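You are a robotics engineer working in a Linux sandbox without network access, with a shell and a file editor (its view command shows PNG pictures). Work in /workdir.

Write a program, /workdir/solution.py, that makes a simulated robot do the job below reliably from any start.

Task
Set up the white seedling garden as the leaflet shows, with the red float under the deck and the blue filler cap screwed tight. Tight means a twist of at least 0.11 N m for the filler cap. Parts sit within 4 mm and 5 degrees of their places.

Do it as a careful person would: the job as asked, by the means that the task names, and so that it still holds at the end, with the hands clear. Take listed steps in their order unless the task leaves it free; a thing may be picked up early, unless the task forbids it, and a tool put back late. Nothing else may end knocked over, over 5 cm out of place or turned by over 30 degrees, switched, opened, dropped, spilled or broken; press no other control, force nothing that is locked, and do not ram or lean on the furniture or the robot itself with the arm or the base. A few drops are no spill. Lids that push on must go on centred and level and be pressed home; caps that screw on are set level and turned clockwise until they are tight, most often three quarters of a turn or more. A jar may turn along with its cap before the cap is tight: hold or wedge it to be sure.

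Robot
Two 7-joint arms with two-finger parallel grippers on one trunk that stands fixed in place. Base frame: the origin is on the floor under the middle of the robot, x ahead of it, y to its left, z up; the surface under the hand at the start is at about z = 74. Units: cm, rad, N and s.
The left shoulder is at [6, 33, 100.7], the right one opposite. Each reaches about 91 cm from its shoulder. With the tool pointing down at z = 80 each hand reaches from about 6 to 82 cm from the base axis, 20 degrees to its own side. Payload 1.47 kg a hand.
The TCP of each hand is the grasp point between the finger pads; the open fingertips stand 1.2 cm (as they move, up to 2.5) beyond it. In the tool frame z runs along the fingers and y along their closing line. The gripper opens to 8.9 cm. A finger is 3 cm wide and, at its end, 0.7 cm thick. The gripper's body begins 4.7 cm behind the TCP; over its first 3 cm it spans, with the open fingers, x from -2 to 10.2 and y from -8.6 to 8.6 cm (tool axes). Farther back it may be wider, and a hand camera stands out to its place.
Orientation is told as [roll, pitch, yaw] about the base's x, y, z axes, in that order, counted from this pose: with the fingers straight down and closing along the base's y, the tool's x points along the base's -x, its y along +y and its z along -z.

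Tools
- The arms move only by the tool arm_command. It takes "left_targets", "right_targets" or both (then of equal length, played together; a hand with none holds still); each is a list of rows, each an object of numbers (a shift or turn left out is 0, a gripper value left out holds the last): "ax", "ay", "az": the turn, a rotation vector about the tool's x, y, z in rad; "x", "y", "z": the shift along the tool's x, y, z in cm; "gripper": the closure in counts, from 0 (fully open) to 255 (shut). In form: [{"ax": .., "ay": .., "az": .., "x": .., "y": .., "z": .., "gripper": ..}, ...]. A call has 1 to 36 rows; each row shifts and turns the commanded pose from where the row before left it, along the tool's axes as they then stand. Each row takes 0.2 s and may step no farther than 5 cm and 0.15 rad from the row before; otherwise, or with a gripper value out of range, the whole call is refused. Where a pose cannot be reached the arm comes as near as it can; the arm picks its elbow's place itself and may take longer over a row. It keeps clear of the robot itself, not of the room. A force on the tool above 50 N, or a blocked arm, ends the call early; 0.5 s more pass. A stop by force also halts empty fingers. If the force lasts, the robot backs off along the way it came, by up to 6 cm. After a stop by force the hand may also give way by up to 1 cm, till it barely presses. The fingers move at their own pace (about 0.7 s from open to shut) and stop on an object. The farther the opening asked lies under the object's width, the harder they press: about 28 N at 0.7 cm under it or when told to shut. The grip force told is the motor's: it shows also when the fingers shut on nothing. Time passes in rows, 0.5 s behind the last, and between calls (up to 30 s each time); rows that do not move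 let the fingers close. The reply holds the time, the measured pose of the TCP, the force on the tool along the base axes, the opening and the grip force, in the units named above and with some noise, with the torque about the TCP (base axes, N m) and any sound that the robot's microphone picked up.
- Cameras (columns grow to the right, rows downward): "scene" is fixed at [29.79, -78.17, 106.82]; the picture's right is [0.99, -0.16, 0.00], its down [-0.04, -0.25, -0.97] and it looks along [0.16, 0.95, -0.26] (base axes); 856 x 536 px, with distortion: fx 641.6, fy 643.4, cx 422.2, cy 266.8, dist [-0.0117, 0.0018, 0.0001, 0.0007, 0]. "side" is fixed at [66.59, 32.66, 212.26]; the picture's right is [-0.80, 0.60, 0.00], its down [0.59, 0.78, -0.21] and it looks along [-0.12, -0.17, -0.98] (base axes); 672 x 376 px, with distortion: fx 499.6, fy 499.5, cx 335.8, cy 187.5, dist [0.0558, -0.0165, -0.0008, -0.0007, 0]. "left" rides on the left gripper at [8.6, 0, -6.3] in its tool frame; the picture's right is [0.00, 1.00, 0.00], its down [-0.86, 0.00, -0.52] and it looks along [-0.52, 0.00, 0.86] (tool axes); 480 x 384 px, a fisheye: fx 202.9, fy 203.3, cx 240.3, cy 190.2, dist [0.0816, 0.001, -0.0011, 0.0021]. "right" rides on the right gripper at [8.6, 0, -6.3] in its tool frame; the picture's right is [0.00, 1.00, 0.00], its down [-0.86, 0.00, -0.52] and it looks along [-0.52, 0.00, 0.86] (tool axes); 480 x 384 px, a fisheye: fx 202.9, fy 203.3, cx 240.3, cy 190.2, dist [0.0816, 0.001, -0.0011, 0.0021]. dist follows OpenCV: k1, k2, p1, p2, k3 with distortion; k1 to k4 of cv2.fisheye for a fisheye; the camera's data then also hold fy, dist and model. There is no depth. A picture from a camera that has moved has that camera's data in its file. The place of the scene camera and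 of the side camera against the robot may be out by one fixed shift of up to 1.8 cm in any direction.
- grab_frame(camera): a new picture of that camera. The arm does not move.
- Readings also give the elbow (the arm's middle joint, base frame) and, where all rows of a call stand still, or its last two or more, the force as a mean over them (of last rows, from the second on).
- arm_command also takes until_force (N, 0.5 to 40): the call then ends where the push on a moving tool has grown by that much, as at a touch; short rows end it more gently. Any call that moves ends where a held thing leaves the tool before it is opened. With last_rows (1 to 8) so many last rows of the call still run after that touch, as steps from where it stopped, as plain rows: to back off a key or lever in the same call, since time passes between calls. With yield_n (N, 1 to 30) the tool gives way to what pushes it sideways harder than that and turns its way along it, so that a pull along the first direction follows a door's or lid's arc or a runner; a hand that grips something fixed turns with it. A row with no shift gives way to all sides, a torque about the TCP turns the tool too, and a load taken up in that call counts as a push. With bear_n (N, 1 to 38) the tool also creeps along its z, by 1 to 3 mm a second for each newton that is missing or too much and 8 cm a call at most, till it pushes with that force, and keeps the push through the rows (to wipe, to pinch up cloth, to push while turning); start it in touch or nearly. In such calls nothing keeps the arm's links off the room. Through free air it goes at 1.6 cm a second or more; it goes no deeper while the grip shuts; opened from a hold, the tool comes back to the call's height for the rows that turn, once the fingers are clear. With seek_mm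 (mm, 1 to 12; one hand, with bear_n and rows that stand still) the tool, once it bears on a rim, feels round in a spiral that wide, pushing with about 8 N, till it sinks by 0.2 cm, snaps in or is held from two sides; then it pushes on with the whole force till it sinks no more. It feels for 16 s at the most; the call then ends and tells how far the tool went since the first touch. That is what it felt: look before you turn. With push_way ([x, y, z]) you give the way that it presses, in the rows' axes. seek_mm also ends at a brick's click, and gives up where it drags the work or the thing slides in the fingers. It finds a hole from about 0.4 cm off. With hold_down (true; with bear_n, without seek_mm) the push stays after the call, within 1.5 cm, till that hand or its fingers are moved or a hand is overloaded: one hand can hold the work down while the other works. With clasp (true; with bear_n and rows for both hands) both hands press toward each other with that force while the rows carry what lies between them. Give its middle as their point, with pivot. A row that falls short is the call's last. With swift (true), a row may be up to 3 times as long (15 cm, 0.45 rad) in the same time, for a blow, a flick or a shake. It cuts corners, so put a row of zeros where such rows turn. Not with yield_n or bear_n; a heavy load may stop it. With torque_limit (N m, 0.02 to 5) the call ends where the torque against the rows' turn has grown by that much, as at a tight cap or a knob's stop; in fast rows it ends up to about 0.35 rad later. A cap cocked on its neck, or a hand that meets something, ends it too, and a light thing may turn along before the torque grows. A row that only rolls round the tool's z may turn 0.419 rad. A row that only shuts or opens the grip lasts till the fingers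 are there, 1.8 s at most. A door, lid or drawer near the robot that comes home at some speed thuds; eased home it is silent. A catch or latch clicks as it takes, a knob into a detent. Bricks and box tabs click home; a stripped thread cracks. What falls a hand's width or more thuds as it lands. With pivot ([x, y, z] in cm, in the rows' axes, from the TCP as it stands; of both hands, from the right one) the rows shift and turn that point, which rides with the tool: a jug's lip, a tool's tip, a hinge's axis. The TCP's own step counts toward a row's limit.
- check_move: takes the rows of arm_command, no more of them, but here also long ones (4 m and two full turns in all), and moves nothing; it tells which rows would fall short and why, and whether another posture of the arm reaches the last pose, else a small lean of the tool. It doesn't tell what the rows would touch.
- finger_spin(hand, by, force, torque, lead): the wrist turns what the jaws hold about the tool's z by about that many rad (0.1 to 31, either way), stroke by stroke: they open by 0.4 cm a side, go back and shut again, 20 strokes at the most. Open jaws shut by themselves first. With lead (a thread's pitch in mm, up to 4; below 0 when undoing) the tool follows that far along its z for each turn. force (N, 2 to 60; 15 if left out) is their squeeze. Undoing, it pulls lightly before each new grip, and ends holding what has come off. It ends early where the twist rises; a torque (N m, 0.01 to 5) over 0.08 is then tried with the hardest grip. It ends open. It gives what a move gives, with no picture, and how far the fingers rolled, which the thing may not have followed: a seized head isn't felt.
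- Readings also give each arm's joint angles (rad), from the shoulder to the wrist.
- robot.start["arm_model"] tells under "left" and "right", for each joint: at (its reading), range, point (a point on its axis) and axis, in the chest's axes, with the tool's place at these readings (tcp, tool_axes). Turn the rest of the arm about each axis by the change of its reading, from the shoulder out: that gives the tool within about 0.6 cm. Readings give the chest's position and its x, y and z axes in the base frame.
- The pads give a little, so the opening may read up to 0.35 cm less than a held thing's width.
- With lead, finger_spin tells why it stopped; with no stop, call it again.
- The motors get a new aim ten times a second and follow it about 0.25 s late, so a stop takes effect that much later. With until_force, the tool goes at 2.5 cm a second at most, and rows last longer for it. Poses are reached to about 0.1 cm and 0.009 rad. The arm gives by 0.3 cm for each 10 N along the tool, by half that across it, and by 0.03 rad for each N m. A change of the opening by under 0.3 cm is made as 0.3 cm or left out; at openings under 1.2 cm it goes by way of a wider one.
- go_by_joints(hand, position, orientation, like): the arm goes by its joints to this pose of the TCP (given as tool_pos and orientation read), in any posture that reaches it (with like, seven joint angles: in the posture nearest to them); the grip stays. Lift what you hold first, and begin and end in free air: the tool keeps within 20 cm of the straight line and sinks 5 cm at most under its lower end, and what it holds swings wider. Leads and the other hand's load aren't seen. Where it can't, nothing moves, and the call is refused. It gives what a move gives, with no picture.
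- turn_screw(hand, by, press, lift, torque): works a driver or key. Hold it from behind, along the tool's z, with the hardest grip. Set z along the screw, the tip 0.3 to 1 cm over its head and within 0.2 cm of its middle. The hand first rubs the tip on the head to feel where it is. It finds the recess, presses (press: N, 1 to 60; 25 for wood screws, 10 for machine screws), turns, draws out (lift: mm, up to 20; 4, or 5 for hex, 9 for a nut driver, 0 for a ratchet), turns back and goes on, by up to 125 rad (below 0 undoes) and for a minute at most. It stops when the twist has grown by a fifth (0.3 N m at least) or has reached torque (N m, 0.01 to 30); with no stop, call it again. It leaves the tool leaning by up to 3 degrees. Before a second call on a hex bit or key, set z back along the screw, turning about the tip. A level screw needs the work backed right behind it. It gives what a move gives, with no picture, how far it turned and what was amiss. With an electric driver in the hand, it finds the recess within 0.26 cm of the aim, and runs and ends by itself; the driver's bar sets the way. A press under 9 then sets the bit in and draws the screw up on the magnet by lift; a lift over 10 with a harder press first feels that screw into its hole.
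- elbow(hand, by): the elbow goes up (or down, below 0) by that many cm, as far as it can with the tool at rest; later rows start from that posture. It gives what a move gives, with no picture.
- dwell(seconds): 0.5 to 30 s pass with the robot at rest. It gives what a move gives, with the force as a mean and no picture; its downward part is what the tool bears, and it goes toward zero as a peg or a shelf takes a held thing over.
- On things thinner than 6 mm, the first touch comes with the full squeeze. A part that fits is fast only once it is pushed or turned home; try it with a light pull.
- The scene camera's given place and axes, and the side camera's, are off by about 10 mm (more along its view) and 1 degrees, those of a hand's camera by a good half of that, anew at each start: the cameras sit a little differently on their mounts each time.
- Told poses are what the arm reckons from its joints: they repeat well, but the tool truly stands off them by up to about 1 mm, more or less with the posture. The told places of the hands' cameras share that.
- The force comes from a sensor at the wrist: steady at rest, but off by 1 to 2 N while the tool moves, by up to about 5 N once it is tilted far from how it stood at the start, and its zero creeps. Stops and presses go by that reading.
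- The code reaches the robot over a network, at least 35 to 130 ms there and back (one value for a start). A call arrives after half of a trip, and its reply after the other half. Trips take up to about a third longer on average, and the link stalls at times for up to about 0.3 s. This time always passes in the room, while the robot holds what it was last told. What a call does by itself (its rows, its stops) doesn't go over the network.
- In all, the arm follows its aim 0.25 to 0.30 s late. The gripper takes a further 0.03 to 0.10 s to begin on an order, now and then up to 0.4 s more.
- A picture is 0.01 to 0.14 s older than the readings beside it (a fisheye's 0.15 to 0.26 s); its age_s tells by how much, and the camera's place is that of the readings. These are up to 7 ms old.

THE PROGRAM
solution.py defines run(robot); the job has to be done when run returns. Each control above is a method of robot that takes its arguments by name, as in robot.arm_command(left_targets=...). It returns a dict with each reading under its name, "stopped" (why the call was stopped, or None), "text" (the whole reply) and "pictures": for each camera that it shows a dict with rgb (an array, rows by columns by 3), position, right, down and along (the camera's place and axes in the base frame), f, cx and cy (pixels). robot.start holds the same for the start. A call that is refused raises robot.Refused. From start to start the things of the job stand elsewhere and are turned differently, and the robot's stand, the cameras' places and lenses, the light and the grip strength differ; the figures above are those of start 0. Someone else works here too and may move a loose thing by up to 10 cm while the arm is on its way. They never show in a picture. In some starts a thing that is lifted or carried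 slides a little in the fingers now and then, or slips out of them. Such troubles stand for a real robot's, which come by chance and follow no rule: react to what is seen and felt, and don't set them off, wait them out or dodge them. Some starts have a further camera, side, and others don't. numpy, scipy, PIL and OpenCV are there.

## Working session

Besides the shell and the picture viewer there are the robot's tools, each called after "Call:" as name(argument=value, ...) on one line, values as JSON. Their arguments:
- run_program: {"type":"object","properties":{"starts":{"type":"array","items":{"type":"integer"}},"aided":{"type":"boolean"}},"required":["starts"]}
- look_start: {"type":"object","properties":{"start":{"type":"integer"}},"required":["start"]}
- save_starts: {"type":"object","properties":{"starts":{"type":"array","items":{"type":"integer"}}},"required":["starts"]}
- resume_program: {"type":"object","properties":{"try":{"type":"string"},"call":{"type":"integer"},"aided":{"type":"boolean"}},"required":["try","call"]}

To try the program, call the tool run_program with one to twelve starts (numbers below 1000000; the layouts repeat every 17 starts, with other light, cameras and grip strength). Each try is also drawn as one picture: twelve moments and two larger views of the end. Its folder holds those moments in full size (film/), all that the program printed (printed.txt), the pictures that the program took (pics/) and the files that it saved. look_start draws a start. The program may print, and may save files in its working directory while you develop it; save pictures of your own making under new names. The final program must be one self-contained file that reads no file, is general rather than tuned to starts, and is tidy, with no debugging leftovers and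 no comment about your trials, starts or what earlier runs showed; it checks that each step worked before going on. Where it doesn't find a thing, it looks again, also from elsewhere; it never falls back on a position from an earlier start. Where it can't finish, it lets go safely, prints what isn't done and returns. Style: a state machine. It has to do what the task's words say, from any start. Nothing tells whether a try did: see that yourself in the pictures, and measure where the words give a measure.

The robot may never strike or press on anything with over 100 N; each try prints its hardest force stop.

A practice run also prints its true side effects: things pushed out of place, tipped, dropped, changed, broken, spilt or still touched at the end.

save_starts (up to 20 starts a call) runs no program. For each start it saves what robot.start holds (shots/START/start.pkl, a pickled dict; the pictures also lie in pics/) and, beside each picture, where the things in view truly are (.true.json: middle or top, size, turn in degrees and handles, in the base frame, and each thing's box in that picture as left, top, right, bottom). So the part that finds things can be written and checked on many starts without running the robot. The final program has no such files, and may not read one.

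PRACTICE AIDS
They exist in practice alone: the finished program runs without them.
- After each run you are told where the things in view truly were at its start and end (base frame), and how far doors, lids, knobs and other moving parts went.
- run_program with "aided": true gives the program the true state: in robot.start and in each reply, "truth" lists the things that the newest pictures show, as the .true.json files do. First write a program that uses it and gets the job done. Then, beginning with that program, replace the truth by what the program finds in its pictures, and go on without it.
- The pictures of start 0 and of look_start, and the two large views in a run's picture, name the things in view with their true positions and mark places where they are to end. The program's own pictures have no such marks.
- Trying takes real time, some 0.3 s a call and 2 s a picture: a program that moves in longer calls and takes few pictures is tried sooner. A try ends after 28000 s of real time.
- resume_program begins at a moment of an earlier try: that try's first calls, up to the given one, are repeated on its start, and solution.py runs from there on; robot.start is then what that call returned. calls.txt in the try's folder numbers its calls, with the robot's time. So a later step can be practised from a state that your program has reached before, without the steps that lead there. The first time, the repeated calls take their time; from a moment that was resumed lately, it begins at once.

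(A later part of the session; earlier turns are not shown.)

```bash
cd /workdir && cat src/g_hand.py
```

```text
# ---------------------------------------------------------------- moving a hand

CAMERA_SPOT, CAMERA_LEAN = np.array([8.65, 0.0, -6.3]), 0.544
CAMERA_SIGHT = turn((0, -CAMERA_LEAN, 0)) @ UP
GRIP_COUNTS = ((0.0, 0.6, 1.2, 2.6, 4.68, 6.81, 8.89), (255, 240, 220, 180, 120, 60, 0))
MOST_ROWS, GIVE, LOOKING_OPENING = 36, 0.06, 8.0
SLANT_CHOICES, SLANT_COSTS = np.array([0, -0.25, 0.2, -0.5]), (0, 0.2, 0.4, 3)
JOINT_REACH = np.array([1, 1, 1, 1, 0.5, 0.5, 0.2])
# Things of no known kind stand no higher than this.
CLUTTER = TABLE + 7.2


def rows_between(start, goal, step=4.0):
    """The rows of arm_command that lead straight from one pose to another."""
    spin = turn_of(inverse(start) @ goal)
    shift = start[:3, :3].T @ (goal - start)[:3, 3]
    count = min(int(max(norm(shift) / step, norm(spin) / 0.13)) + 1, MOST_ROWS)
    values = [np.r_[turn(-spin * k / count) @ shift, spin] / count for k in range(count)]
    return [dict(zip(("x", "y", "z", "ax", "ay", "az"), row.tolist())) for row in values]


class Hand:
    """One arm with its gripper and camera."""

    def __init__(self, room, side):
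        self.room, self.side, self.riders = room, side, []
        self.arm = Arm(room.readings, side)
        self.home, self.aim, self.trail = self.joints, self.frame, [self.joints]
        self.correction, self.doubt, self.wood = np.eye(4), 0.8, np.zeros(3)

    def reading(self, name):
        return np.array(self.room.readings[f"{self.side}_{name}"], float)

    @property
    def other(self):
        return self.room.hands[self.side == "left"]

    @property
    def frame(self):
        rotation = Rotation.from_euler("xyz", self.reading("orientation")).as_matrix()
        return pose(self.reading("tool_pos"), rotation @ TOOL_DOWN)

    @property
    def joints(self):
        return self.reading("joint angles")

    @property
    def opening(self):
        return float(self.reading("gripper_width"))

    @property
    def grips(self):
        """Whether the fingers press on something."""
        return self.opening > 0.15 and self.reading("grip_force") > 5

    def beads(self, opening=None):
        return np.vstack([PALM_BEADS, finger_beads(self.opening if opening is None else opening)])

    def solids(self, joints):
        centres, radii = self.arm.spheres(joints[None], self.beads()[::2])
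        return [peg(r, z - r, z + r, x, y) for (x, y, z), r in zip(centres[0], radii)]

    # Planning

    def gaps(self, joints, obstacles, spheres):
        """How far each sphere of the arm and hand keeps from the obstacles, in each posture."""
        centres, radii = self.arm.spheres(joints, spheres)
        gaps = obstacles.distance(centres) - radii
        own = len(self.arm.bulk)
        trunk = Bodies([peg(9, 0, self.arm.shoulder[2] + 6, *self.arm.shoulder[:2])])
        gaps[:, own:] = np.minimum(gaps[:, own:], trunk.distance(centres[:, own:]) - radii[own:])
        return gaps

    def postures(self, strokes, obstacles, spheres):
        """For each stroke, a row of tool poses, the cost and first posture of its best way."""
        strokes, ways = np.asarray(strokes), len(ELBOW_OFFSETS)
        goals, offsets = np.repeat(strokes, ways, axis=0), np.tile(ELBOW_OFFSETS, len(strokes))
        near = norm(strokes[..., :3, 3] - WRIST * strokes[..., :3, 2] - self.arm.shoulder) < 72.5
        lowest = strokes[:, np.argmin(strokes[0, :, 2, 3])]
        clear = obstacles.distance(carry(lowest, spheres[:, :3])) > spheres[:, 3]
        alive = np.flatnonzero(np.repeat(near.all(axis=1) & clear.all(axis=1), ways))
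        costs, first = 0.02 * np.abs(offsets), self.arm.seeds(goals[:, 0])
        joints, own = first[alive], len(self.arm.bulk)
        for k in range(goals.shape[1]):
            if not len(alive):
                break
            joints, good = self.arm.solve(goals[alive, k], joints, None if k else offsets[alive])
            if not k:
                first[alive] = joints
                costs[alive] += 0.04 * np.abs(joints - self.joints).sum(axis=1)
            gaps = self.gaps(joints, obstacles, spheres)
            cramped = np.maximum(1 - gaps[:, :own].min(axis=1) / 4, 0) ** 2
            cramped += np.maximum(1 - gaps[:, own:].min(axis=1) / 1.0, 0) ** 2
            cramped += np.maximum(1 - self.arm.slack(joints) / 0.5, 0) ** 2
            cramped += np.maximum(1 - np.abs(joints[:, 5]) / 0.4, 0) ** 2
            costs[alive] += 3 * cramped / goals.shape[1]
            good &= gaps.min(axis=1) > 0
            alive, joints = alive[good], joints[good]
        costs[np.setdiff1d(np.arange(len(costs)), alive)] = np.inf
        best = np.argmin(costs.reshape(-1, ways), axis=1) + ways * np.arange(len(strokes))
        return costs[best], first[best]

    def swing_room(self, centre, sense, spheres, obstacles):
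        """How far the tool can turn about the upright line through a point, up to half a turn."""
        joints, about = self.joints[None], pose(centre)
        for angle in sense * np.arange(1, 22) * 0.15:
            goal = about @ upright(0, 0, 0, angle) @ inverse(about) @ self.frame
            joints, good = self.arm.solve(goal[None], joints)
            if not good[0] or self.gaps(joints, obstacles, spheres).min() < 0:
                break
        return angle - sense * 0.15

    def lifted(self, joints):
        """Postures with the tool raised, and drawn in a little where the arm is stretched."""
        tool = self.arm.tools(joints[None])[0]
        inward = (self.arm.shoulder - tool[:3, 3]) * (1, 1, 0)
        inward = unit(inward) * np.clip((norm(inward) - 55) / 40, 0, 0.4)
        found = []
        for height in (4, 8, 13, 19, 26):
            goal = pose(height * (UP + inward * (height > 4))) @ tool
            (joints,), (good,) = self.arm.solve(goal[None], joints[None])
            found += [joints] * bool(good)
        return found

    def detours(self, start, goal):
        """High postures between two others, with the elbow in all its places, and the way back."""
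        middle = self.arm.tools((start + goal)[None] / 2)[0]
        spots = [(*middle[:2, 3], middle[2, 3] + 8), (42, 20 * self.arm.sign, TABLE + 40)]
        tools = np.repeat([pose(spot, middle[:3, :3]) for spot in spots], len(ELBOW_OFFSETS), 0)
        joints, _ = self.arm.solve(tools, self.arm.seeds(tools), np.tile(ELBOW_OFFSETS, 2))
        joints[:, 6] = (start[6] + goal[6]) / 2
        return [*joints[self.arm.slack(joints) > 0.12], *self.trail[-5:-1] * (not self.riders)]

    def leg(self, start, goal):
        """Postures from one to another; with a load they keep it level and on a straight line."""
        ends = self.arm.tools(np.array([start, goal]))
        count = int(norm((ends[1] - ends[0])[:3, 3]) / 12 + np.abs(goal - start)[:6].max()) + 1
        shares = np.linspace(0, 1, 1 + (count if self.riders else 1))[:, None]
        joints = start + shares * (goal - start)
        if len(joints) > 2:
            tools, wanted = self.arm.tools(joints), ends[0] + shares[..., None] * (ends[1] - ends[0])
            for tool, between in zip(tools, wanted):
                upward = tool[:3, :3] @ unit(between[2, :3])
                tool[:] = pose(between[:3, 3], turn(np.cross(upward, UP)) @ tool[:3, :3])
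            solved, good = self.arm.solve(tools[1:-1], joints[1:-1])
            joints[1:-1][good] = solved[good]
        return joints

    def sweep(self, postures):
        """The postures that the arm passes; None if the tool would stray or sag on the way."""
        passed = []
        for start, goal in zip(postures, postures[1:]):
            shares = np.linspace(0, 1, 4 + int(np.abs(goal - start) @ JOINT_REACH / 0.04))[:, None]
            passed.append(start + shares * (goal - start))
            path = self.arm.tools(passed[-1])[:, :3, 3]
            if (norm(path - path[0] - shares * (path[-1] - path[0])).max() > 15
                    or path[:, 2].min() < min(path[0, 2], path[-1, 2]) - 3.5):
                return None
        return np.vstack(passed)

    def route(self, goal):
        """The postures to stop at on the way to a goal posture."""
        start, spheres = self.joints, self.beads()
        for load in self.riders:
            spheres = np.vstack([spheres, beads(load.solids(self.frame))])
        near, wide = self.room.obstacles(self), self.room.obstacles(self, floor=CLUTTER)
        ends = self.gaps(np.array([start, goal]), near, spheres)
        wanted = np.r_[np.zeros(len(self.arm.bulk)), np.full(len(spheres), 1.2)]
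        sides = [[start] + self.lifted(start), [goal] + self.lifted(goal), self.detours(start, goal)]
        nodes = np.vstack(sides)
        side = np.repeat([0, 1, 2], [len(postures) for postures in sides])
        spans = np.abs(nodes[:, None] - nodes) @ JOINT_REACH
        places = self.arm.tools(nodes)[:, :3, 3]
        lengths, last, legs = spans + 0.3, len(sides[0]), {}

        def passable(a, b):
            legs[a, b] = self.leg(nodes[a], nodes[b])
            joints = self.sweep(legs[a, b])
            short = norm((places[a] - places[b])[:2]) < 4 and spans[a, b] < 0.3
            local = short or side[a] == side[b] < 2
            allowed = np.min([wanted] + [ends[k] - 0.3 for k in {side[a], side[b]} - {2}
                                         if local or {a, b} & {0, last}], axis=0)
            return joints is not None and (self.gaps(joints, near if local else wide, spheres) > allowed).all()

        while True:
            _, before = dijkstra(lengths, indices=last, return_predecessors=True)
            stops = [0]
            while stops[-1] not in (last, -9999):
                stops.append(before[stops[-1]])
            if stops[-1] != last:
                raise Unreachable(f"the {self.side} arm has no clear way")
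            for a, b in zip(stops, stops[1:]):
                if (a, b) not in legs and not passable(a, b):
                    lengths[a, b] = lengths[b, a] = np.inf
                    break
            else:
                return np.vstack([legs[pair][1:] for pair in zip(stops, stops[1:])])

    # Acting

    def go(self, joints):
        """Go straight to a posture; a way that the robot won't take at once is taken in halves."""
        tool = self.arm.tools(joints[None])[0]
        angles = Rotation.from_matrix(tool[:3, :3] @ TOOL_DOWN).as_euler("xyz")
        try:
            stopped = self.room.call("go_by_joints", hand=self.side, position=tool[:3, 3].tolist(),
                                     orientation=angles.tolist(), like=joints.tolist())
        except self.room.robot.Refused:
            if np.abs(joints - self.joints).max() < 0.4:
                raise
            self.go((self.joints + joints) / 2)
            return self.go(joints)
        self.aim = tool
        self.trail.append(joints)
        if stopped or self.riders and not self.grips:
            raise Setback(f"the {self.side} arm was stopped, or lost its load, on its way")

    def travel(self, goal):
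        """Go to a posture through free air."""
        for joints in self.route(goal):
            self.go(joints)

    def command(self, rows, **options):
        """Play rows; tells why they were cut short, if they were."""
        stopped = self.room.call("arm_command", **{self.side + "_targets": rows}, **options)
        if stopped or "bear_n" in options:
            self.aim = self.frame
        return stopped

    def shift(self, goal, step=4.0, **options):
        """Move the tool straight to a pose."""
        miss = inverse(self.frame) @ self.aim
        start = self.aim if norm(miss[:3, 3]) + 20 * norm(turn_of(miss)) < 0.25 else self.frame
        self.aim = goal
        return self.command(rows_between(start, goal, step), **options)

    def swing(self, centre, angle, step, **options):
        """Turn the tool about the upright line through a point."""
        count = min(int(abs(angle) / step) + 1, MOST_ROWS)
        row = dict(zip(("ax", "ay", "az"), (self.frame[2, :3] * angle / count).tolist()))
        pivot = carry(inverse(self.frame), centre).tolist()
        self.aim = upright(*centre, angle) @ pose(-centre) @ self.aim
        return self.command([row] * count, pivot=pivot, **options)

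    def bearing(self, force):
        """The options that make the tool push straight down with a force."""
        return {"bear_n": force, "push_way": (-self.frame[2, :3]).tolist()}

    def twist(self, centre):
        """The mean torque on the tool about the upright line through a point."""
        self.room.call("dwell", seconds=0.5)
        lever = (self.frame[:3, 3] - centre) / 100
        return (self.reading("torque") + np.cross(lever, self.reading("wrist_force")))[2]

    def press(self, force, **options):
        self.command([{"z": 0.0}] * 8, **self.bearing(force), **options)

    def ease(self):
        """Take the strain of a push off the arm, so that it won't sink when the fingers open."""
        self.command(rows_between(self.frame, raised(self.frame, GIVE * self.reading("wrist_force")[2])))
        self.aim = self.frame

    def set_opening(self, opening):
        self.command([{"gripper": int(round(np.interp(opening, *GRIP_COUNTS)))}])

    def picture(self):
        self.room.call("dwell", seconds=0.5)
        return View(self, self.room.robot.grab_frame(camera=self.side)["pictures"][self.side])

    def look_at(self, point, distance, bearing, slant):
        """Take a picture of a point, looking along about this bearing and this far off upright."""
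        tools = []
        for heading, lean in product(bearing + np.array([0, -0.3, 0.3]), slant + SLANT_CHOICES):
            rotation = turn(heading * UP) @ turn((0, CAMERA_LEAN - lean, 0)) @ TOOL_DOWN
            tools.append([pose(point - rotation @ (CAMERA_SPOT + distance * CAMERA_SIGHT), rotation)])
        obstacles = self.room.obstacles(self, floor=CLUTTER)
        costs, joints = self.postures(tools, obstacles, self.beads(FULL_OPENING) + (0, 0, 0, 1.5))
        scenery = opaque(self.room.scenery())
        costs += [4 * scenery.hide(carry(tool, CAMERA_SPOT), point)[0] for tool, in tools]
        costs += np.tile(SLANT_COSTS, 3)
        if np.isinf(costs.min()):
            raise Unreachable(f"the {self.side} camera can't be brought into place")
        self.travel(joints[np.argmin(costs)])
        if self.opening < LOOKING_OPENING - 0.3:
            self.set_opening(LOOKING_OPENING)
        return self.picture()

    def look_round(self, point, distance, bearings, slant=0.55):
        """Pictures of a point from each of the bearings that the hand can take."""
        views = []
        for bearing in bearings:
            with suppress(Unreachable):
                views.append(self.look_at(np.array(point), distance, bearing, slant))
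        return views

    def rest(self):
        """Go out of the other hand's way."""
        y = min(32, self.room.wall - 22) if self.side == "left" else -46
        if norm(self.frame[:3, 3] - (30, y, 114)) > 2:
            tools = [[upright(30, y, 114, yaw) @ pose(rotation=TOOL_DOWN)] for yaw in range(6)]
            costs, joints = self.postures(tools, self.room.obstacles(self), self.beads())
            self.travel(joints[np.argmin(costs)])
        self.home = self.joints
```

```bash
cd /workdir && cat src/h_room.py src/i_plan.py
```

```text
# ---------------------------------------------------------------- the room as it is known

WALL_BEHIND_EDGE = 3.0
STANDING = pose((0, 0, TABLE))
FOUND, FAINT = 0.4, 0.3
# How far a part may be off in the fingers: if it has kept its place, if it is long, if it has slid.
HELD = np.array([0.06, 0.04, 0.06, 0.003, 0.006, 0.003])
HELD_LONG = np.array([0.08, 0.06, 0.15, 0.015, 0.03, 0.006])
SLID = np.array([0.5, 0.0, 0.5, 0.0, 0.11, 0.0])
# Room kept free for tall things until they have been found.
UNSURVEYED = [block(200, 300, 0, TABLE + 20, x=125), block(200, 300, 0, TABLE + 28, x=168)]


def standing(doubt):
    """The spread of a thing that stands where it is thought to, give or take the doubt."""
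    return np.array([doubt, doubt, 0, 0, 0, 0.06 * doubt])


def loose(kind, doubt):
    """The spread, in its own axes, of a thing that may be off in every way."""
    swing = doubt / max(norm(beads(kind.solids)[:, :3].std(axis=0)), 2) / 2
    return np.array([doubt, doubt, doubt, swing, swing, swing * (kind.places < ROUND)])


def with_mount(shift, share=1.0):
    """The spread of a standing thing's place together with that of a camera's mount."""
    return np.diag([shift, shift, 0, 0, 0, 0.06 * shift] + [0.4 * share] * 3
                   + [0.01 * share] * 3)[:, [0, 1, 5, 6, 7, 8, 9, 10, 11]]


def likest_turn(kind, yaw):
    """The nearest turn about its z after which a thing of the kind looks the same."""
    return yaw - wrap(yaw, 2 * np.pi / kind.places) * (kind.places < ROUND)


def is_at(thing, frame):
    """Whether the thing has the given place, or one that looks the same."""
    alike = likest_turn(thing.kind, yaw_of(inverse(frame) @ thing.frame))
    moved = carry(frame @ upright(0, 0, 0, alike) @ inverse(thing.frame), thing.outline)
    return norm(moved - thing.outline).max() < 0.6


def fit_from(frames, thing, views, others, spread, pivot=None):
    """The best match of a thing that is fitted from each of the frames. Nothing is changed."""
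    believed, matches = thing.frame, []
    for thing.frame in frames:
        about = pose(thing.middle, thing.frame[:3, :3]) if pivot is None else pivot
        matches.append(fit(thing, views, others, spread, about))
    thing.frame = believed
    return max(matches, key=lambda match: match.weight)


class Room:
    """The robot, its latest readings and the things that it has found or misses."""

    def __init__(self, robot):
        self.robot, self.readings = robot, robot.start
        self.left, self.right = self.hands = [Hand(self, side) for side in HANDS]
        self.things, self.placed, self.missing, self.unknown = [], {}, {}, UNSURVEYED
        self.tank = self.top = self.strangers = self.bare = None
        views = [View(hand, robot.start["pictures"][hand.side]) for hand in self.hands]
        for view in views:
            tints, shown = view.plan(GRID[50:130:2, 50:240:2], TABLE)
            wooden = shown & (norm(tints[..., :2] - (0.27, 0.38)) < 0.2)
            view.hand.wood = np.median(tints[wooden], axis=0)
        self.first_views = views
        self.find_table(views[:1])

    def call(self, control, **arguments):
        """Use one of the robot's controls; tells why it was stopped, if it was."""
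        self.readings = getattr(self.robot, control)(**arguments)
        return self.readings["stopped"]

    def seat_of(self, step):
        return self.placed[step.base].frame @ step.seat if step.base else step.seat

    def scenery(self, but=()):
        """The solids of all known things but the given ones."""
        return [solid for thing in self.things if thing not in but
                for solid in placed(thing.frame, thing.kind.solids)]

    def obstacles(self, hand, but=(), later=False, floor=TABLE):
        """All that a hand and its load must keep clear of, now or once the other is at rest."""
        room = [block(400, 400, 0, TABLE), block(200, 300, 0, floor, x=115),
                block(400, 100, 0, 300, y=self.wall + 50), *self.unknown]
        for thing, haunts in self.missing.items():
            more = 10 * bool(thing.riders)
            room += [solid._replace(half=solid.half + (more, more, 0), radius=solid.radius + more)
                     for frame in haunts for solid in placed(frame, thing.solids(thing.frame))]
        other = hand.other.solids(hand.other.home if later else hand.other.joints)
        return Bodies(room + other + self.scenery([*but, *hand.riders]))

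    def is_free(self, thing, margin):
        """Whether the thing's core keeps so far from all other things.

        A part that has gone astray isn't taken for something that has been there all along.
        """
        if self.missing.get(thing):
            cells = (thing.outline[:, :2] - GRID[0, 0]) / CELL
            if np.mean(ndimage.map_coordinates(self.strangers, cells.T, order=0)) > 0.3:
                return False
        others = Bodies(self.scenery(thing.group()) + [block(1, 1, 0, 1)])
        return others.distance(beads(thing.solids())[:, :3]).min() > margin

    def find_table(self, views):
        """Find the table top's extent, where the wood's colour ends; the wall is at its left."""
        evidence = sum(view.wood() - 0.4 * view.shows(TABLE_TOP, None) for view in views)
        left = 200 + np.argmax(np.cumsum(evidence[60:120, 200:].sum(axis=0)))
        depth = np.cumsum(evidence[:, left - 40:left - 4].sum(axis=1))
        front, back = np.argmin(depth[:80]), np.argmax(depth)
        self.top = np.array([GRID[[front, back], 0, 0], GRID[0, [0, left], 1]])

    def map_strangers(self, views):
        """Note where things not of the job lie, and how far each point is from them and the edge."""
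        parts = Bodies(self.scenery([thing for thing in self.things if thing.root().kind is STAND]))
        wooden = sum(view.wood() - 0.35 * view.shows(TABLE_TOP, parts) for view in views) > 0
        inside = np.all((GRID > self.top[:, 0]) & (GRID < self.top[:, 1]), axis=-1)
        self.strangers = inside & ~wooden & (parts.distance(TABLE_TOP) > 3)
        self.bare = ndimage.distance_transform_edt(inside & ~self.strangers, CELL)

    def free_spots(self, part, radius):
        """A few points of the table that have this much room for the part, the handiest first."""
        points = TABLE_TOP[::4, ::4]
        known = Bodies(self.scenery([part])).distance(points + UP)
        spare = np.minimum(self.bare[::4, ::4] - 2, known) - radius
        merit = np.minimum(spare, 7) - 0.1 * norm(points[..., :2] - (45, 0))
        peaks = (merit == ndimage.maximum_filter(merit, 5)) & (spare > 1)
        return points[peaks][np.argsort(-merit[peaks])][:5]

    @property
    def wall(self):
        return self.top[1, 1] + WALL_BEHIND_EDGE

    def floors(self):
        """The heights and areas of the places that a part may lie on: the table and the tank."""
        floors = [(TABLE, self.top + (2, -2))]
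        if self.tank in self.things:
            covered = any(rider.kind is DECK for rider in self.tank.riders)
            reach = np.abs(self.tank.frame[:2, :2]) @ (15, 5.5)
            floors.append((TABLE + (LEDGE + PLATE if covered else FLOOR),
                           self.tank.frame[:2, 3:] + np.outer(reach, (-1, 1))))
        return floors

    def look(self, point, distance, bearings=(-1, 0, 1), slant=0.55, ahead=None):
        """Pictures of a point from several sides, by the nearest free hand that can take them."""
        views = []
        hands = sorted(self.hands, key=lambda hand: norm(hand.frame[:3, 3] - point))
        for farther, hand in product((0, 12), hands):
            if len(views) < 2 and not hand.riders:
                if not hand.other.riders:
                    hand.other.rest()
                middle = np.arctan2(*(point - hand.arm.shoulder)[1::-1]) if ahead is None else ahead
                views += hand.look_round(point, distance + farther, middle + np.array(bearings), slant)
        return views

    # Measuring what is where it should be

    def refit(self, thing, views, doubt):
        """Measure where a thing is, first with what it stands on; what isn't there is missed."""
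        root = thing.root()
        for each, spread in [(root, standing(doubt))] + [(thing, standing(0.1))] * (thing is not root):
            others, pivot = self.scenery(each.group()), upright(*each.middle, yaw_of(each.frame))
            match = fit(each, views, others, spread, pivot, alone=each is not root)
            if match.share > FOUND:
                each.frame = match.frame
            latest = fit(each, views[-1:], others, standing(0.05), pivot)
            if min(latest.share, latest.crosswise) < each.kind.least.stayed and latest.count > 20:
                self.miss(each)
                raise Setback(f"the {each.name} isn't where it was")

    def is_seated(self, part, views):
        """Whether the views show the part at its seat rather than anywhere near it."""
        others, pivot = self.scenery(part.group()), pose(part.middle, part.frame[:3, :3])
        seated, best = (fit(part, views, others, loose(part.kind, doubt), pivot, alone=True)
                        for doubt in (0.06, 0.5))
        share = max(seated.share, best.share * is_at(part, best.frame))
        return share > max(part.kind.least.seated, best.share - 0.15)

    def orient(self, thing, views, spread):
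        """Settle which way round a nearly symmetrical thing stands."""
        frames = thing.frame, thing.frame @ upright(0, 0, 0, np.pi)
        thing.frame = fit_from(frames, thing, views, self.scenery([thing]), spread).frame

    def calibrate(self, hand, deck, views, deck_doubt, mount_doubt=1.0):
        """Find how the hand's camera truly sits, from views of the deck from several sides."""
        views = [view for view in views if view.hand is hand]
        spread = with_mount(deck_doubt, mount_doubt)
        for batch in [[view] for view in views] + [views]:
            if batch is views:
                spread = with_mount(0.1, 0.3)
            match = fit(deck, batch, self.scenery([deck]), spread)
            if match.share > 0.6:
                deck.frame, hand.correction, spread = match.frame, match.correction, match.spread
        if match.share < 0.6:
            raise Setback(f"the {hand.side} camera's pictures of the deck don't agree")
        hand.doubt = 0.2

    # Finding what isn't

    def miss(self, thing, *haunts):
        """Take a thing out of the room, and note the frames at which it may yet be."""
        thing.mount(None)
        self.things = [other for other in self.things if other not in thing.group()]
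        self.missing[thing] = haunts or [thing.frame]

    def take_stock(self, views):
        """Miss the loose parts that the views should show and don't."""
        for thing in self.things:
            if thing.kind.grips and not thing.base:
                match = fit(thing, views, self.scenery([thing]), standing(0.2), pose(thing.middle))
                if match.count > 60 and match.share < FAINT:
                    self.miss(thing)

    def find(self, thing, views, area, rest=STANDING, yaws=None, tries=5):
        """Matches at the places where a thing like this one seems to rest, the likeliest first."""
        others, believed, found = self.scenery(thing.group()), thing.frame, []
        doubt = 0.5 if thing.kind.places == ROUND else 1.0
        turns = thing.kind.places < ROUND or rest[2, 2] ** 2 < 0.9
        spread = np.array([doubt, doubt, 0, 0, 0, 0.08 * turns])
        for thing.frame, score in spot(thing, views, others, rest, area, yaws):
            if tries and self.is_free(thing, -0.05):
                match, tries = fit(thing, views, others, spread, pose(thing.middle)), tries - 1
                if match.share > FOUND and match.hits > 20:
                    found.append((match.share * score ** 0.3, match))
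        thing.frame = believed
        return [match for _, match in sorted(found, key=lambda pair: -pair[0])]

    def add(self, make, views, count=1, area=None, **options):
        """Find so many things of a sort standing on the table; tells those that weren't found."""
        wanted = [make() for _ in range(count)]
        area = self.top + (2, -2) if area is None else area
        for match in self.find(make(), views, area, tries=6 + 2 * count, **options):
            if wanted:
                wanted[0].frame = match.frame
                if self.is_free(wanted[0], 0.2):
                    self.things += wanted.pop(0).group()
        return wanted

    def pin_down(self, thing, views):
        """Measure how a thing lies about where it is thought to be; tells whether it is there."""
        kind, others = thing.kind, self.scenery(thing.group())
        hull = Hull(kind, views, others, thing.middle) if kind.pinches else None
        starts = [thing.frame, *hull.guesses(12)] if hull else [thing.frame]
        free = fit_from(starts, thing, views, others, loose(kind, 0.4))
        centre, rests = carry(inverse(thing.frame), thing.middle), []
        for thing.frame in thing.frame, free.frame:
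            floor = min((floor for floor, _ in self.floors()), key=lambda floor: abs(floor - thing.floor))
            for lean in {0, *kind.leans}:
                step = 0.52 if 0 < lean < INVERTED else 7 if kind.places == ROUND else np.pi
                for yaw in yaw_of(thing.frame) + np.arange(0, 6, step):
                    frame = upright(0, 0, 0, yaw) @ resting(kind, lean, floor)
                    rests.append(pose((*(thing.middle - carry(frame, centre))[:2], 0)) @ frame)
        level = fit_from(rests, thing, views, others, np.array([0.6, 0.6, 0, 0, 0, 0.13]), pose(thing.middle))
        match = free if free.weight > level.weight + 0.08 * level.count else level
        roll = np.arctan2(-match.frame[2, 1], -match.frame[2, 0]) * (match is free)
        thing.frame = match.frame @ upright(0, 0, 0, likest_turn(kind, roll))
        return match.share > kind.least.found + (0 if not hull or hull.admits(thing) else 0.22)

    def refind(self, thing, views, tried):
        """Look for a missing thing in the views, and make sure of it from close by.

        tried lists the points at which it has been looked for in vain.
        """
        others = self.scenery(thing.group())
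        matches = [fit_from([frame, raised(frame, 1.2)], thing, views, others, loose(thing.kind, 0.6))
                   for frame in self.missing[thing]]
        propped = []
        for (floor, area), lean in product(self.floors(), {0, *thing.kind.leans}):
            rest = resting(thing.kind, lean, floor)
            matches += self.find(thing, views, area, rest, tries=25)
            propped += spot(thing, views, others, raised(rest, 1.5), area)[:3] if thing.kind.pinches else []
        guesses = [(match.weight, match.frame) for match in matches if match.share > FOUND]
        guesses += [(20 * score, frame) for frame, score in propped if score > 0.3]
        most = len(tried) + 2
        for _, thing.frame in sorted(guesses, key=lambda pair: -pair[0]):
            if len(tried) < most and all(norm(thing.middle - point) > 3 for point in tried) and self.is_free(thing, -0.65):
                tried.append(thing.middle)
                close = self.look(thing.middle, 42 if thing.riders else 22)
                there = self.pin_down(thing, close + views[-3:])
                stayed = any(norm((thing.frame - frame)[:3, 3]) < 2 for frame in self.missing[thing])
                if there and (stayed or self.is_free(thing, -0.3)):
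                    del self.missing[thing]
                    self.things += thing.group()
                    return


# ---------------------------------------------------------------- the leaflet's steps

# A part goes to its seat on the part of an earlier step, its base. It comes in from lead above
# the seat. It is pressed home with push, after feeling round by seek if it lands on a rim. Where
# the fingers don't fit it is let go at drop above the seat, and from up to fall if it has slid.
# A long part hides its base from the hand's camera.
Step = namedtuple("Step", "name kind base seat lead push seek drop fall long",
                  defaults=(0, 0, 0, 0, False))
PLACES = ("at the float's end", "in the middle", "at the cap's end")


def in_holes(kind, z, lead, **options):
    return [Step(f"{kind.name} {place}", kind, "deck", pose((x, HOLE_Y, z)), lead, **options)
            for place, x in zip(PLACES, HOLE_XS)]


STAGES = [
    [Step("float", FLOAT, "tank", pose((STEM_X, HOLE_Y, FLOOR)), 1.7, drop=0.1, fall=1.5)],
    [Step("deck", DECK, "tank", pose((0, 0, LEDGE)), 2.7, push=6, long=True)],
    [Step("filler cap", CAP, "deck", pose((NECK_X, HOLE_Y, 0.65)), 1.6, push=7, seek=4, drop=0.7)],
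    in_holes(CUP, PLATE - 3.75, 3.75, drop=0.8, fall=3.0),
    in_holes(PLUG, PLATE - 3.35, 4.6, drop=0.7, fall=6.0),
    in_holes(DOME, PLATE + 0.4, 3.0, push=7, seek=4),
    [Step(kind.name, kind, "deck", upright(x, RAIL_Y, 0.7, np.pi / 2), 1.2, push=5)
     for kind, x in zip(MARKERS, HOLE_XS)],
    [Step(f"post {place}", POST, "tank", pose((x, 0, 3.0)), 3.5, push=8, seek=4)
     for place, x in zip(PLACES[::2], (-SOCKET_X, SOCKET_X))],
    [Step("lamp bar", BAR, "tank", pose((0, 0, 18.3)), 1.7, push=8, seek=4, long=True)]]


def aside(kind, seat):
    """A step of no stage, that puts a part down so that it can be gripped anew."""
    return Step(kind.name, kind, None, seat, 0, drop=0.1, fall=5.0)


def places_aside(room, part):
    """Steps that stand or lay the part on a free spot of the table, the steadier way first."""
    kind, steps = part.kind, []
    for lean in (0, LYING)[:len(kind.leans)] if 0 in kind.leans else (LYING, 0):
        model = Thing(kind, resting(kind, lean, TABLE))
        rest = pose(model.middle * (-1, -1, 0)) @ model.frame
        for x, y, _ in room.free_spots(part, norm((model.outline - model.middle)[:, :2]).max()):
            steps += [aside(kind, pose((x, y, 0)) @ spin @ rest) for spin in spins(4 if lean else 1)]
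    return steps


# ---------------------------------------------------------------- choosing a grip

# A tool that is tilted about its closing line reaches farther, and can stand a lying part up.
# Above zero the camera is on top.
TILTS = (0.0, 0.15, -0.15, 0.3, -0.3, 0.38, -0.38, 0.45, -0.45, 0.52, 0.6, 0.69, 0.78, 0.9)
RIGHTING_TILTS = (0.0, 0.3, -0.3, 0.6, -0.6, 0.8, 1.0, 1.15)
# To press on a part: the tool's tilt, and how far from their middle the shut fingers touch it.
PRESSES = [(0, 1.1), (0, -1.1)] + [(tilt, 1.3 * np.sign(tilt)) for tilt in TILTS]
PICK_RISE, RELEASE_ROOM, SLIDES = 9.0, 0.8, (5.0, 10.0, 16.0)
LEANING, TOPPLED = 0.12, 0.6

# hold is the tool's pose in the part's frame. With a slide, the part is only drawn so far. Once
# a plan is under way, the hand may come closer to things by leeway than it was planned to.
Plan = namedtuple("Plan", "part step hand grip hold slide leeway", defaults=(None, 0))
# A straight way down to a part, or a seat, at frame; joints is the posture at its top.
Way = namedtuple("Way", "cost frame joints")


def hold_of(grip, tilt):
    """The tool's pose with the fingers' lowest corner at the grip's point."""
    level = unit(np.cross(grip.closing, UP))
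    heading = np.c_[level, grip.closing, np.cross(level, grip.closing)]
    rotation = heading @ turn((0, tilt, 0)) @ TOOL_DOWN
    tip = grip.point + heading @ (-0.85 * np.sin(tilt), 0, 1.5 * abs(np.sin(tilt)))
    return pose(tip - fingertip(grip.width) * rotation[:, 2], rotation)


def holds_for(part):
    """The costs, grips and holds with which a part can be taken as it stands, leans or lies."""
    lean = lean_of(part.frame)
    holds = [(3 * abs(tilt) + grip.cost, grip, hold_of(grip, tilt))
             for tilt in TILTS for grip in part.kind.grips if lean < TOPPLED]
    for grip in part.kind.pinches if lean > LEANING else []:
        waist, closing = carry(part.frame, grip.point), part.frame[:3, :3] @ grip.closing
        deep = np.clip(waist[2] - part.floor - 0.25, -0.1, 1.2)
        for depth, sign, tilt in product({deep, min(deep, 0.3)}, (1, -1), RIGHTING_TILTS):
            if abs(closing[2]) < 0.55:
                point = part.middle if tilt and part.lies_flat else waist
                pinch = grip._replace(point=point - depth * UP, closing=sign * closing)
                hold = inverse(part.frame) @ hold_of(pinch, tilt)
                slant = 1.5 * np.arccos(np.clip(-hold[2, 2], -1, 1)) ** 2 + 2 * max(0, -hold[2, 0])
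                holds.append((grip.cost + 2 * (deep - depth + 1) + abs(tilt) + slant, grip, hold))
    return sorted(holds, key=lambda option: option[0])


def descent(rise):
    return np.outer((1, 0.6, 0.3, 0), rise * UP)


def best_way(plan, frames, path, openings, obstacles):
    """The best of the frames, all alike, at which the hand can follow a path with its hold.

    On the neck, the cap needs a little room to turn anticlockwise and much to turn clockwise.
    """
    strokes = [[pose(offset) @ frame @ plan.hold for offset in path] for frame in frames]
    spheres = np.vstack([PALM_BEADS] + [finger_beads(opening) for opening in openings])
    costs, joints = plan.hand.postures(strokes, obstacles, spheres - (0, 0, 0, plan.leeway))
    if plan.part.kind is CAP and frames[0][2, 3] > TABLE + LEDGE:
        free = np.cumprod([np.roll(np.isfinite(costs), k) for k in range(-1, 9)], axis=0)
        costs += np.where(free[3], 0.4 * np.sum(free == 0, axis=0), np.inf)
    best = np.argmin(costs)
    return Way(costs[best], frames[best], joints[best])


def likenesses(kind, frame):
    """The frames at which a thing looks the same to a hand that comes from above."""
    return [frame @ spin for spin in spins(kind.places if abs(frame[2, 2]) > np.cos(TOPPLED) else 1)]


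def way_to_part(plan, obstacles):
    path = descent(PICK_RISE)
    if plan.slide is not None:
        path = np.vstack([path, plan.slide / 2, plan.slide + path[::-2]])
    frames = likenesses(plan.part.kind, plan.part.frame)
    return best_way(plan, frames, path, (plan.grip.opening, plan.grip.width), obstacles)


def way_to_seat(plan, obstacles):
    step, seat = plan.step, plan.hand.room.seat_of(plan.step)
    rise = max(step.lead + 3, step.drop + 2, TABLE + RIM + 3 - seat[2, 3]) - step.drop
    frames = likenesses(step.kind, raised(seat, step.drop))
    return best_way(plan, frames, descent(rise), [plan.grip.width + RELEASE_ROOM], obstacles)


def plan_for(room, part, step):
    """The hand and hold that serve best both to take the part and to seat it, or None."""
    if step.base and 0 in part.kind.leans and lean_of(part.frame) > TOPPLED:
        return None
    best, least = None, np.inf
    obstacles = {hand: room.obstacles(hand, [part], later=True) for hand in room.hands}
    for (cost, grip, hold), hand in product(holds_for(part), room.hands):
        plan = Plan(part, step, hand, grip, hold)
        cost += max(0, -hand.arm.sign * part.frame[1, 3]) / 20
        for way in (way_to_part, way_to_seat):
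            cost += way(plan, obstacles[hand]).cost if cost + 0.5 < least else np.inf
        if cost < least:
            best, least = plan, cost
    return best


def plan_from(frame, room, part, steps):
    """Whether the part could be taken to one of the steps' seats if it were at the frame."""
    start, part.frame = part.frame, frame
    found = any(plan_for(room, part, step) for step in steps)
    part.frame = start
    return found


def plan_to_slide(room, part, helps):
    """A plan to slide a part over the table, under the shut fingers, to a frame that helps."""
    start, outline = part.frame, part.outline[::5]
    others = Bodies(room.scenery([part]) + [block(2 * room.top[0, 0] + 4, 400, 0, 300)])
    obstacles = {hand: room.obstacles(hand, [part], later=True) for hand in room.hands}
    top = np.r_[part.middle[:2], outline[:, 2].max()]
    headings = [upright(0, 0, 0, yaw_of(start)) @ spin for spin in spins(4)]
    for length, bearing in product(SLIDES, np.pi + np.array([0, -0.5, 0.5, -1, 1, -1.6, 1.6])):
        slide, best, least = length * turn(bearing * UP)[:, 0], None, np.inf
        gaps = others.distance(outline + np.linspace(0, slide, int(4 * length))[:, None]).min(axis=1)
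        if gaps.min() < min(gaps[0], 0.5) - 0.2 or not helps(pose(slide) @ start):
            continue
        for hand, (tilt, corner), heading in product(room.hands, PRESSES, headings):
            grip = Grip(top - corner * heading[:3, 0], heading[:3, 1], 0, 0)
            plan = Plan(part, None, hand, grip, inverse(start) @ hold_of(grip, tilt), slide)
            cost = 3 * abs(tilt) + abs(corner)
            cost += way_to_part(plan, obstacles[hand]).cost if cost < least else np.inf
            if cost < least:
                best, least = plan, cost
        if best:
            return best
    return None


def plan_to_draw(room, part, steps):
    """A plan to slide a flat or fallen part to where it can be taken, or None."""
    if (part.kind in (CAP, BAR) or lean_of(part.frame) > TOPPLED) and part.floor < TABLE + 0.3:
        return plan_to_slide(room, part, lambda frame: plan_from(frame, room, part, steps))
    return None


def plan_to_clear(room, part):
    """A plan to slide the lamp bar away from a part that lies close by it, or None."""
    def is_clear(frame):
        return Bodies(placed(frame, BAR.solids)).distance(part.outline).min() > 5

    for bar in room.things:
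        if bar.kind is BAR and bar is not part and not bar.base and not is_clear(bar.frame):
            return plan_to_slide(room, bar, is_clear)
    return None


def plans_for(room, options):
    """Plans, or None in their stead, for pairs of a step and a part; the most direct come first."""
    yield from (plan_for(room, part, step) for step, part in options)
    yield from (plan_to_draw(room, part, [step]) for step, part in options)
    for step, part in options:
        asides = places_aside(room, part)
        for plan in filter(None, (plan_for(room, part, target) for target in asides)):
            righted = [other for other in asides if lean_of(other.seat) < lean_of(plan.step.seat) - 1]
            if plan_from(plan.step.seat, room, part, [step] + righted * (0 in part.kind.leans)):
                yield plan
        yield plan_to_draw(room, part, asides)
        yield plan_to_clear(room, part)
```

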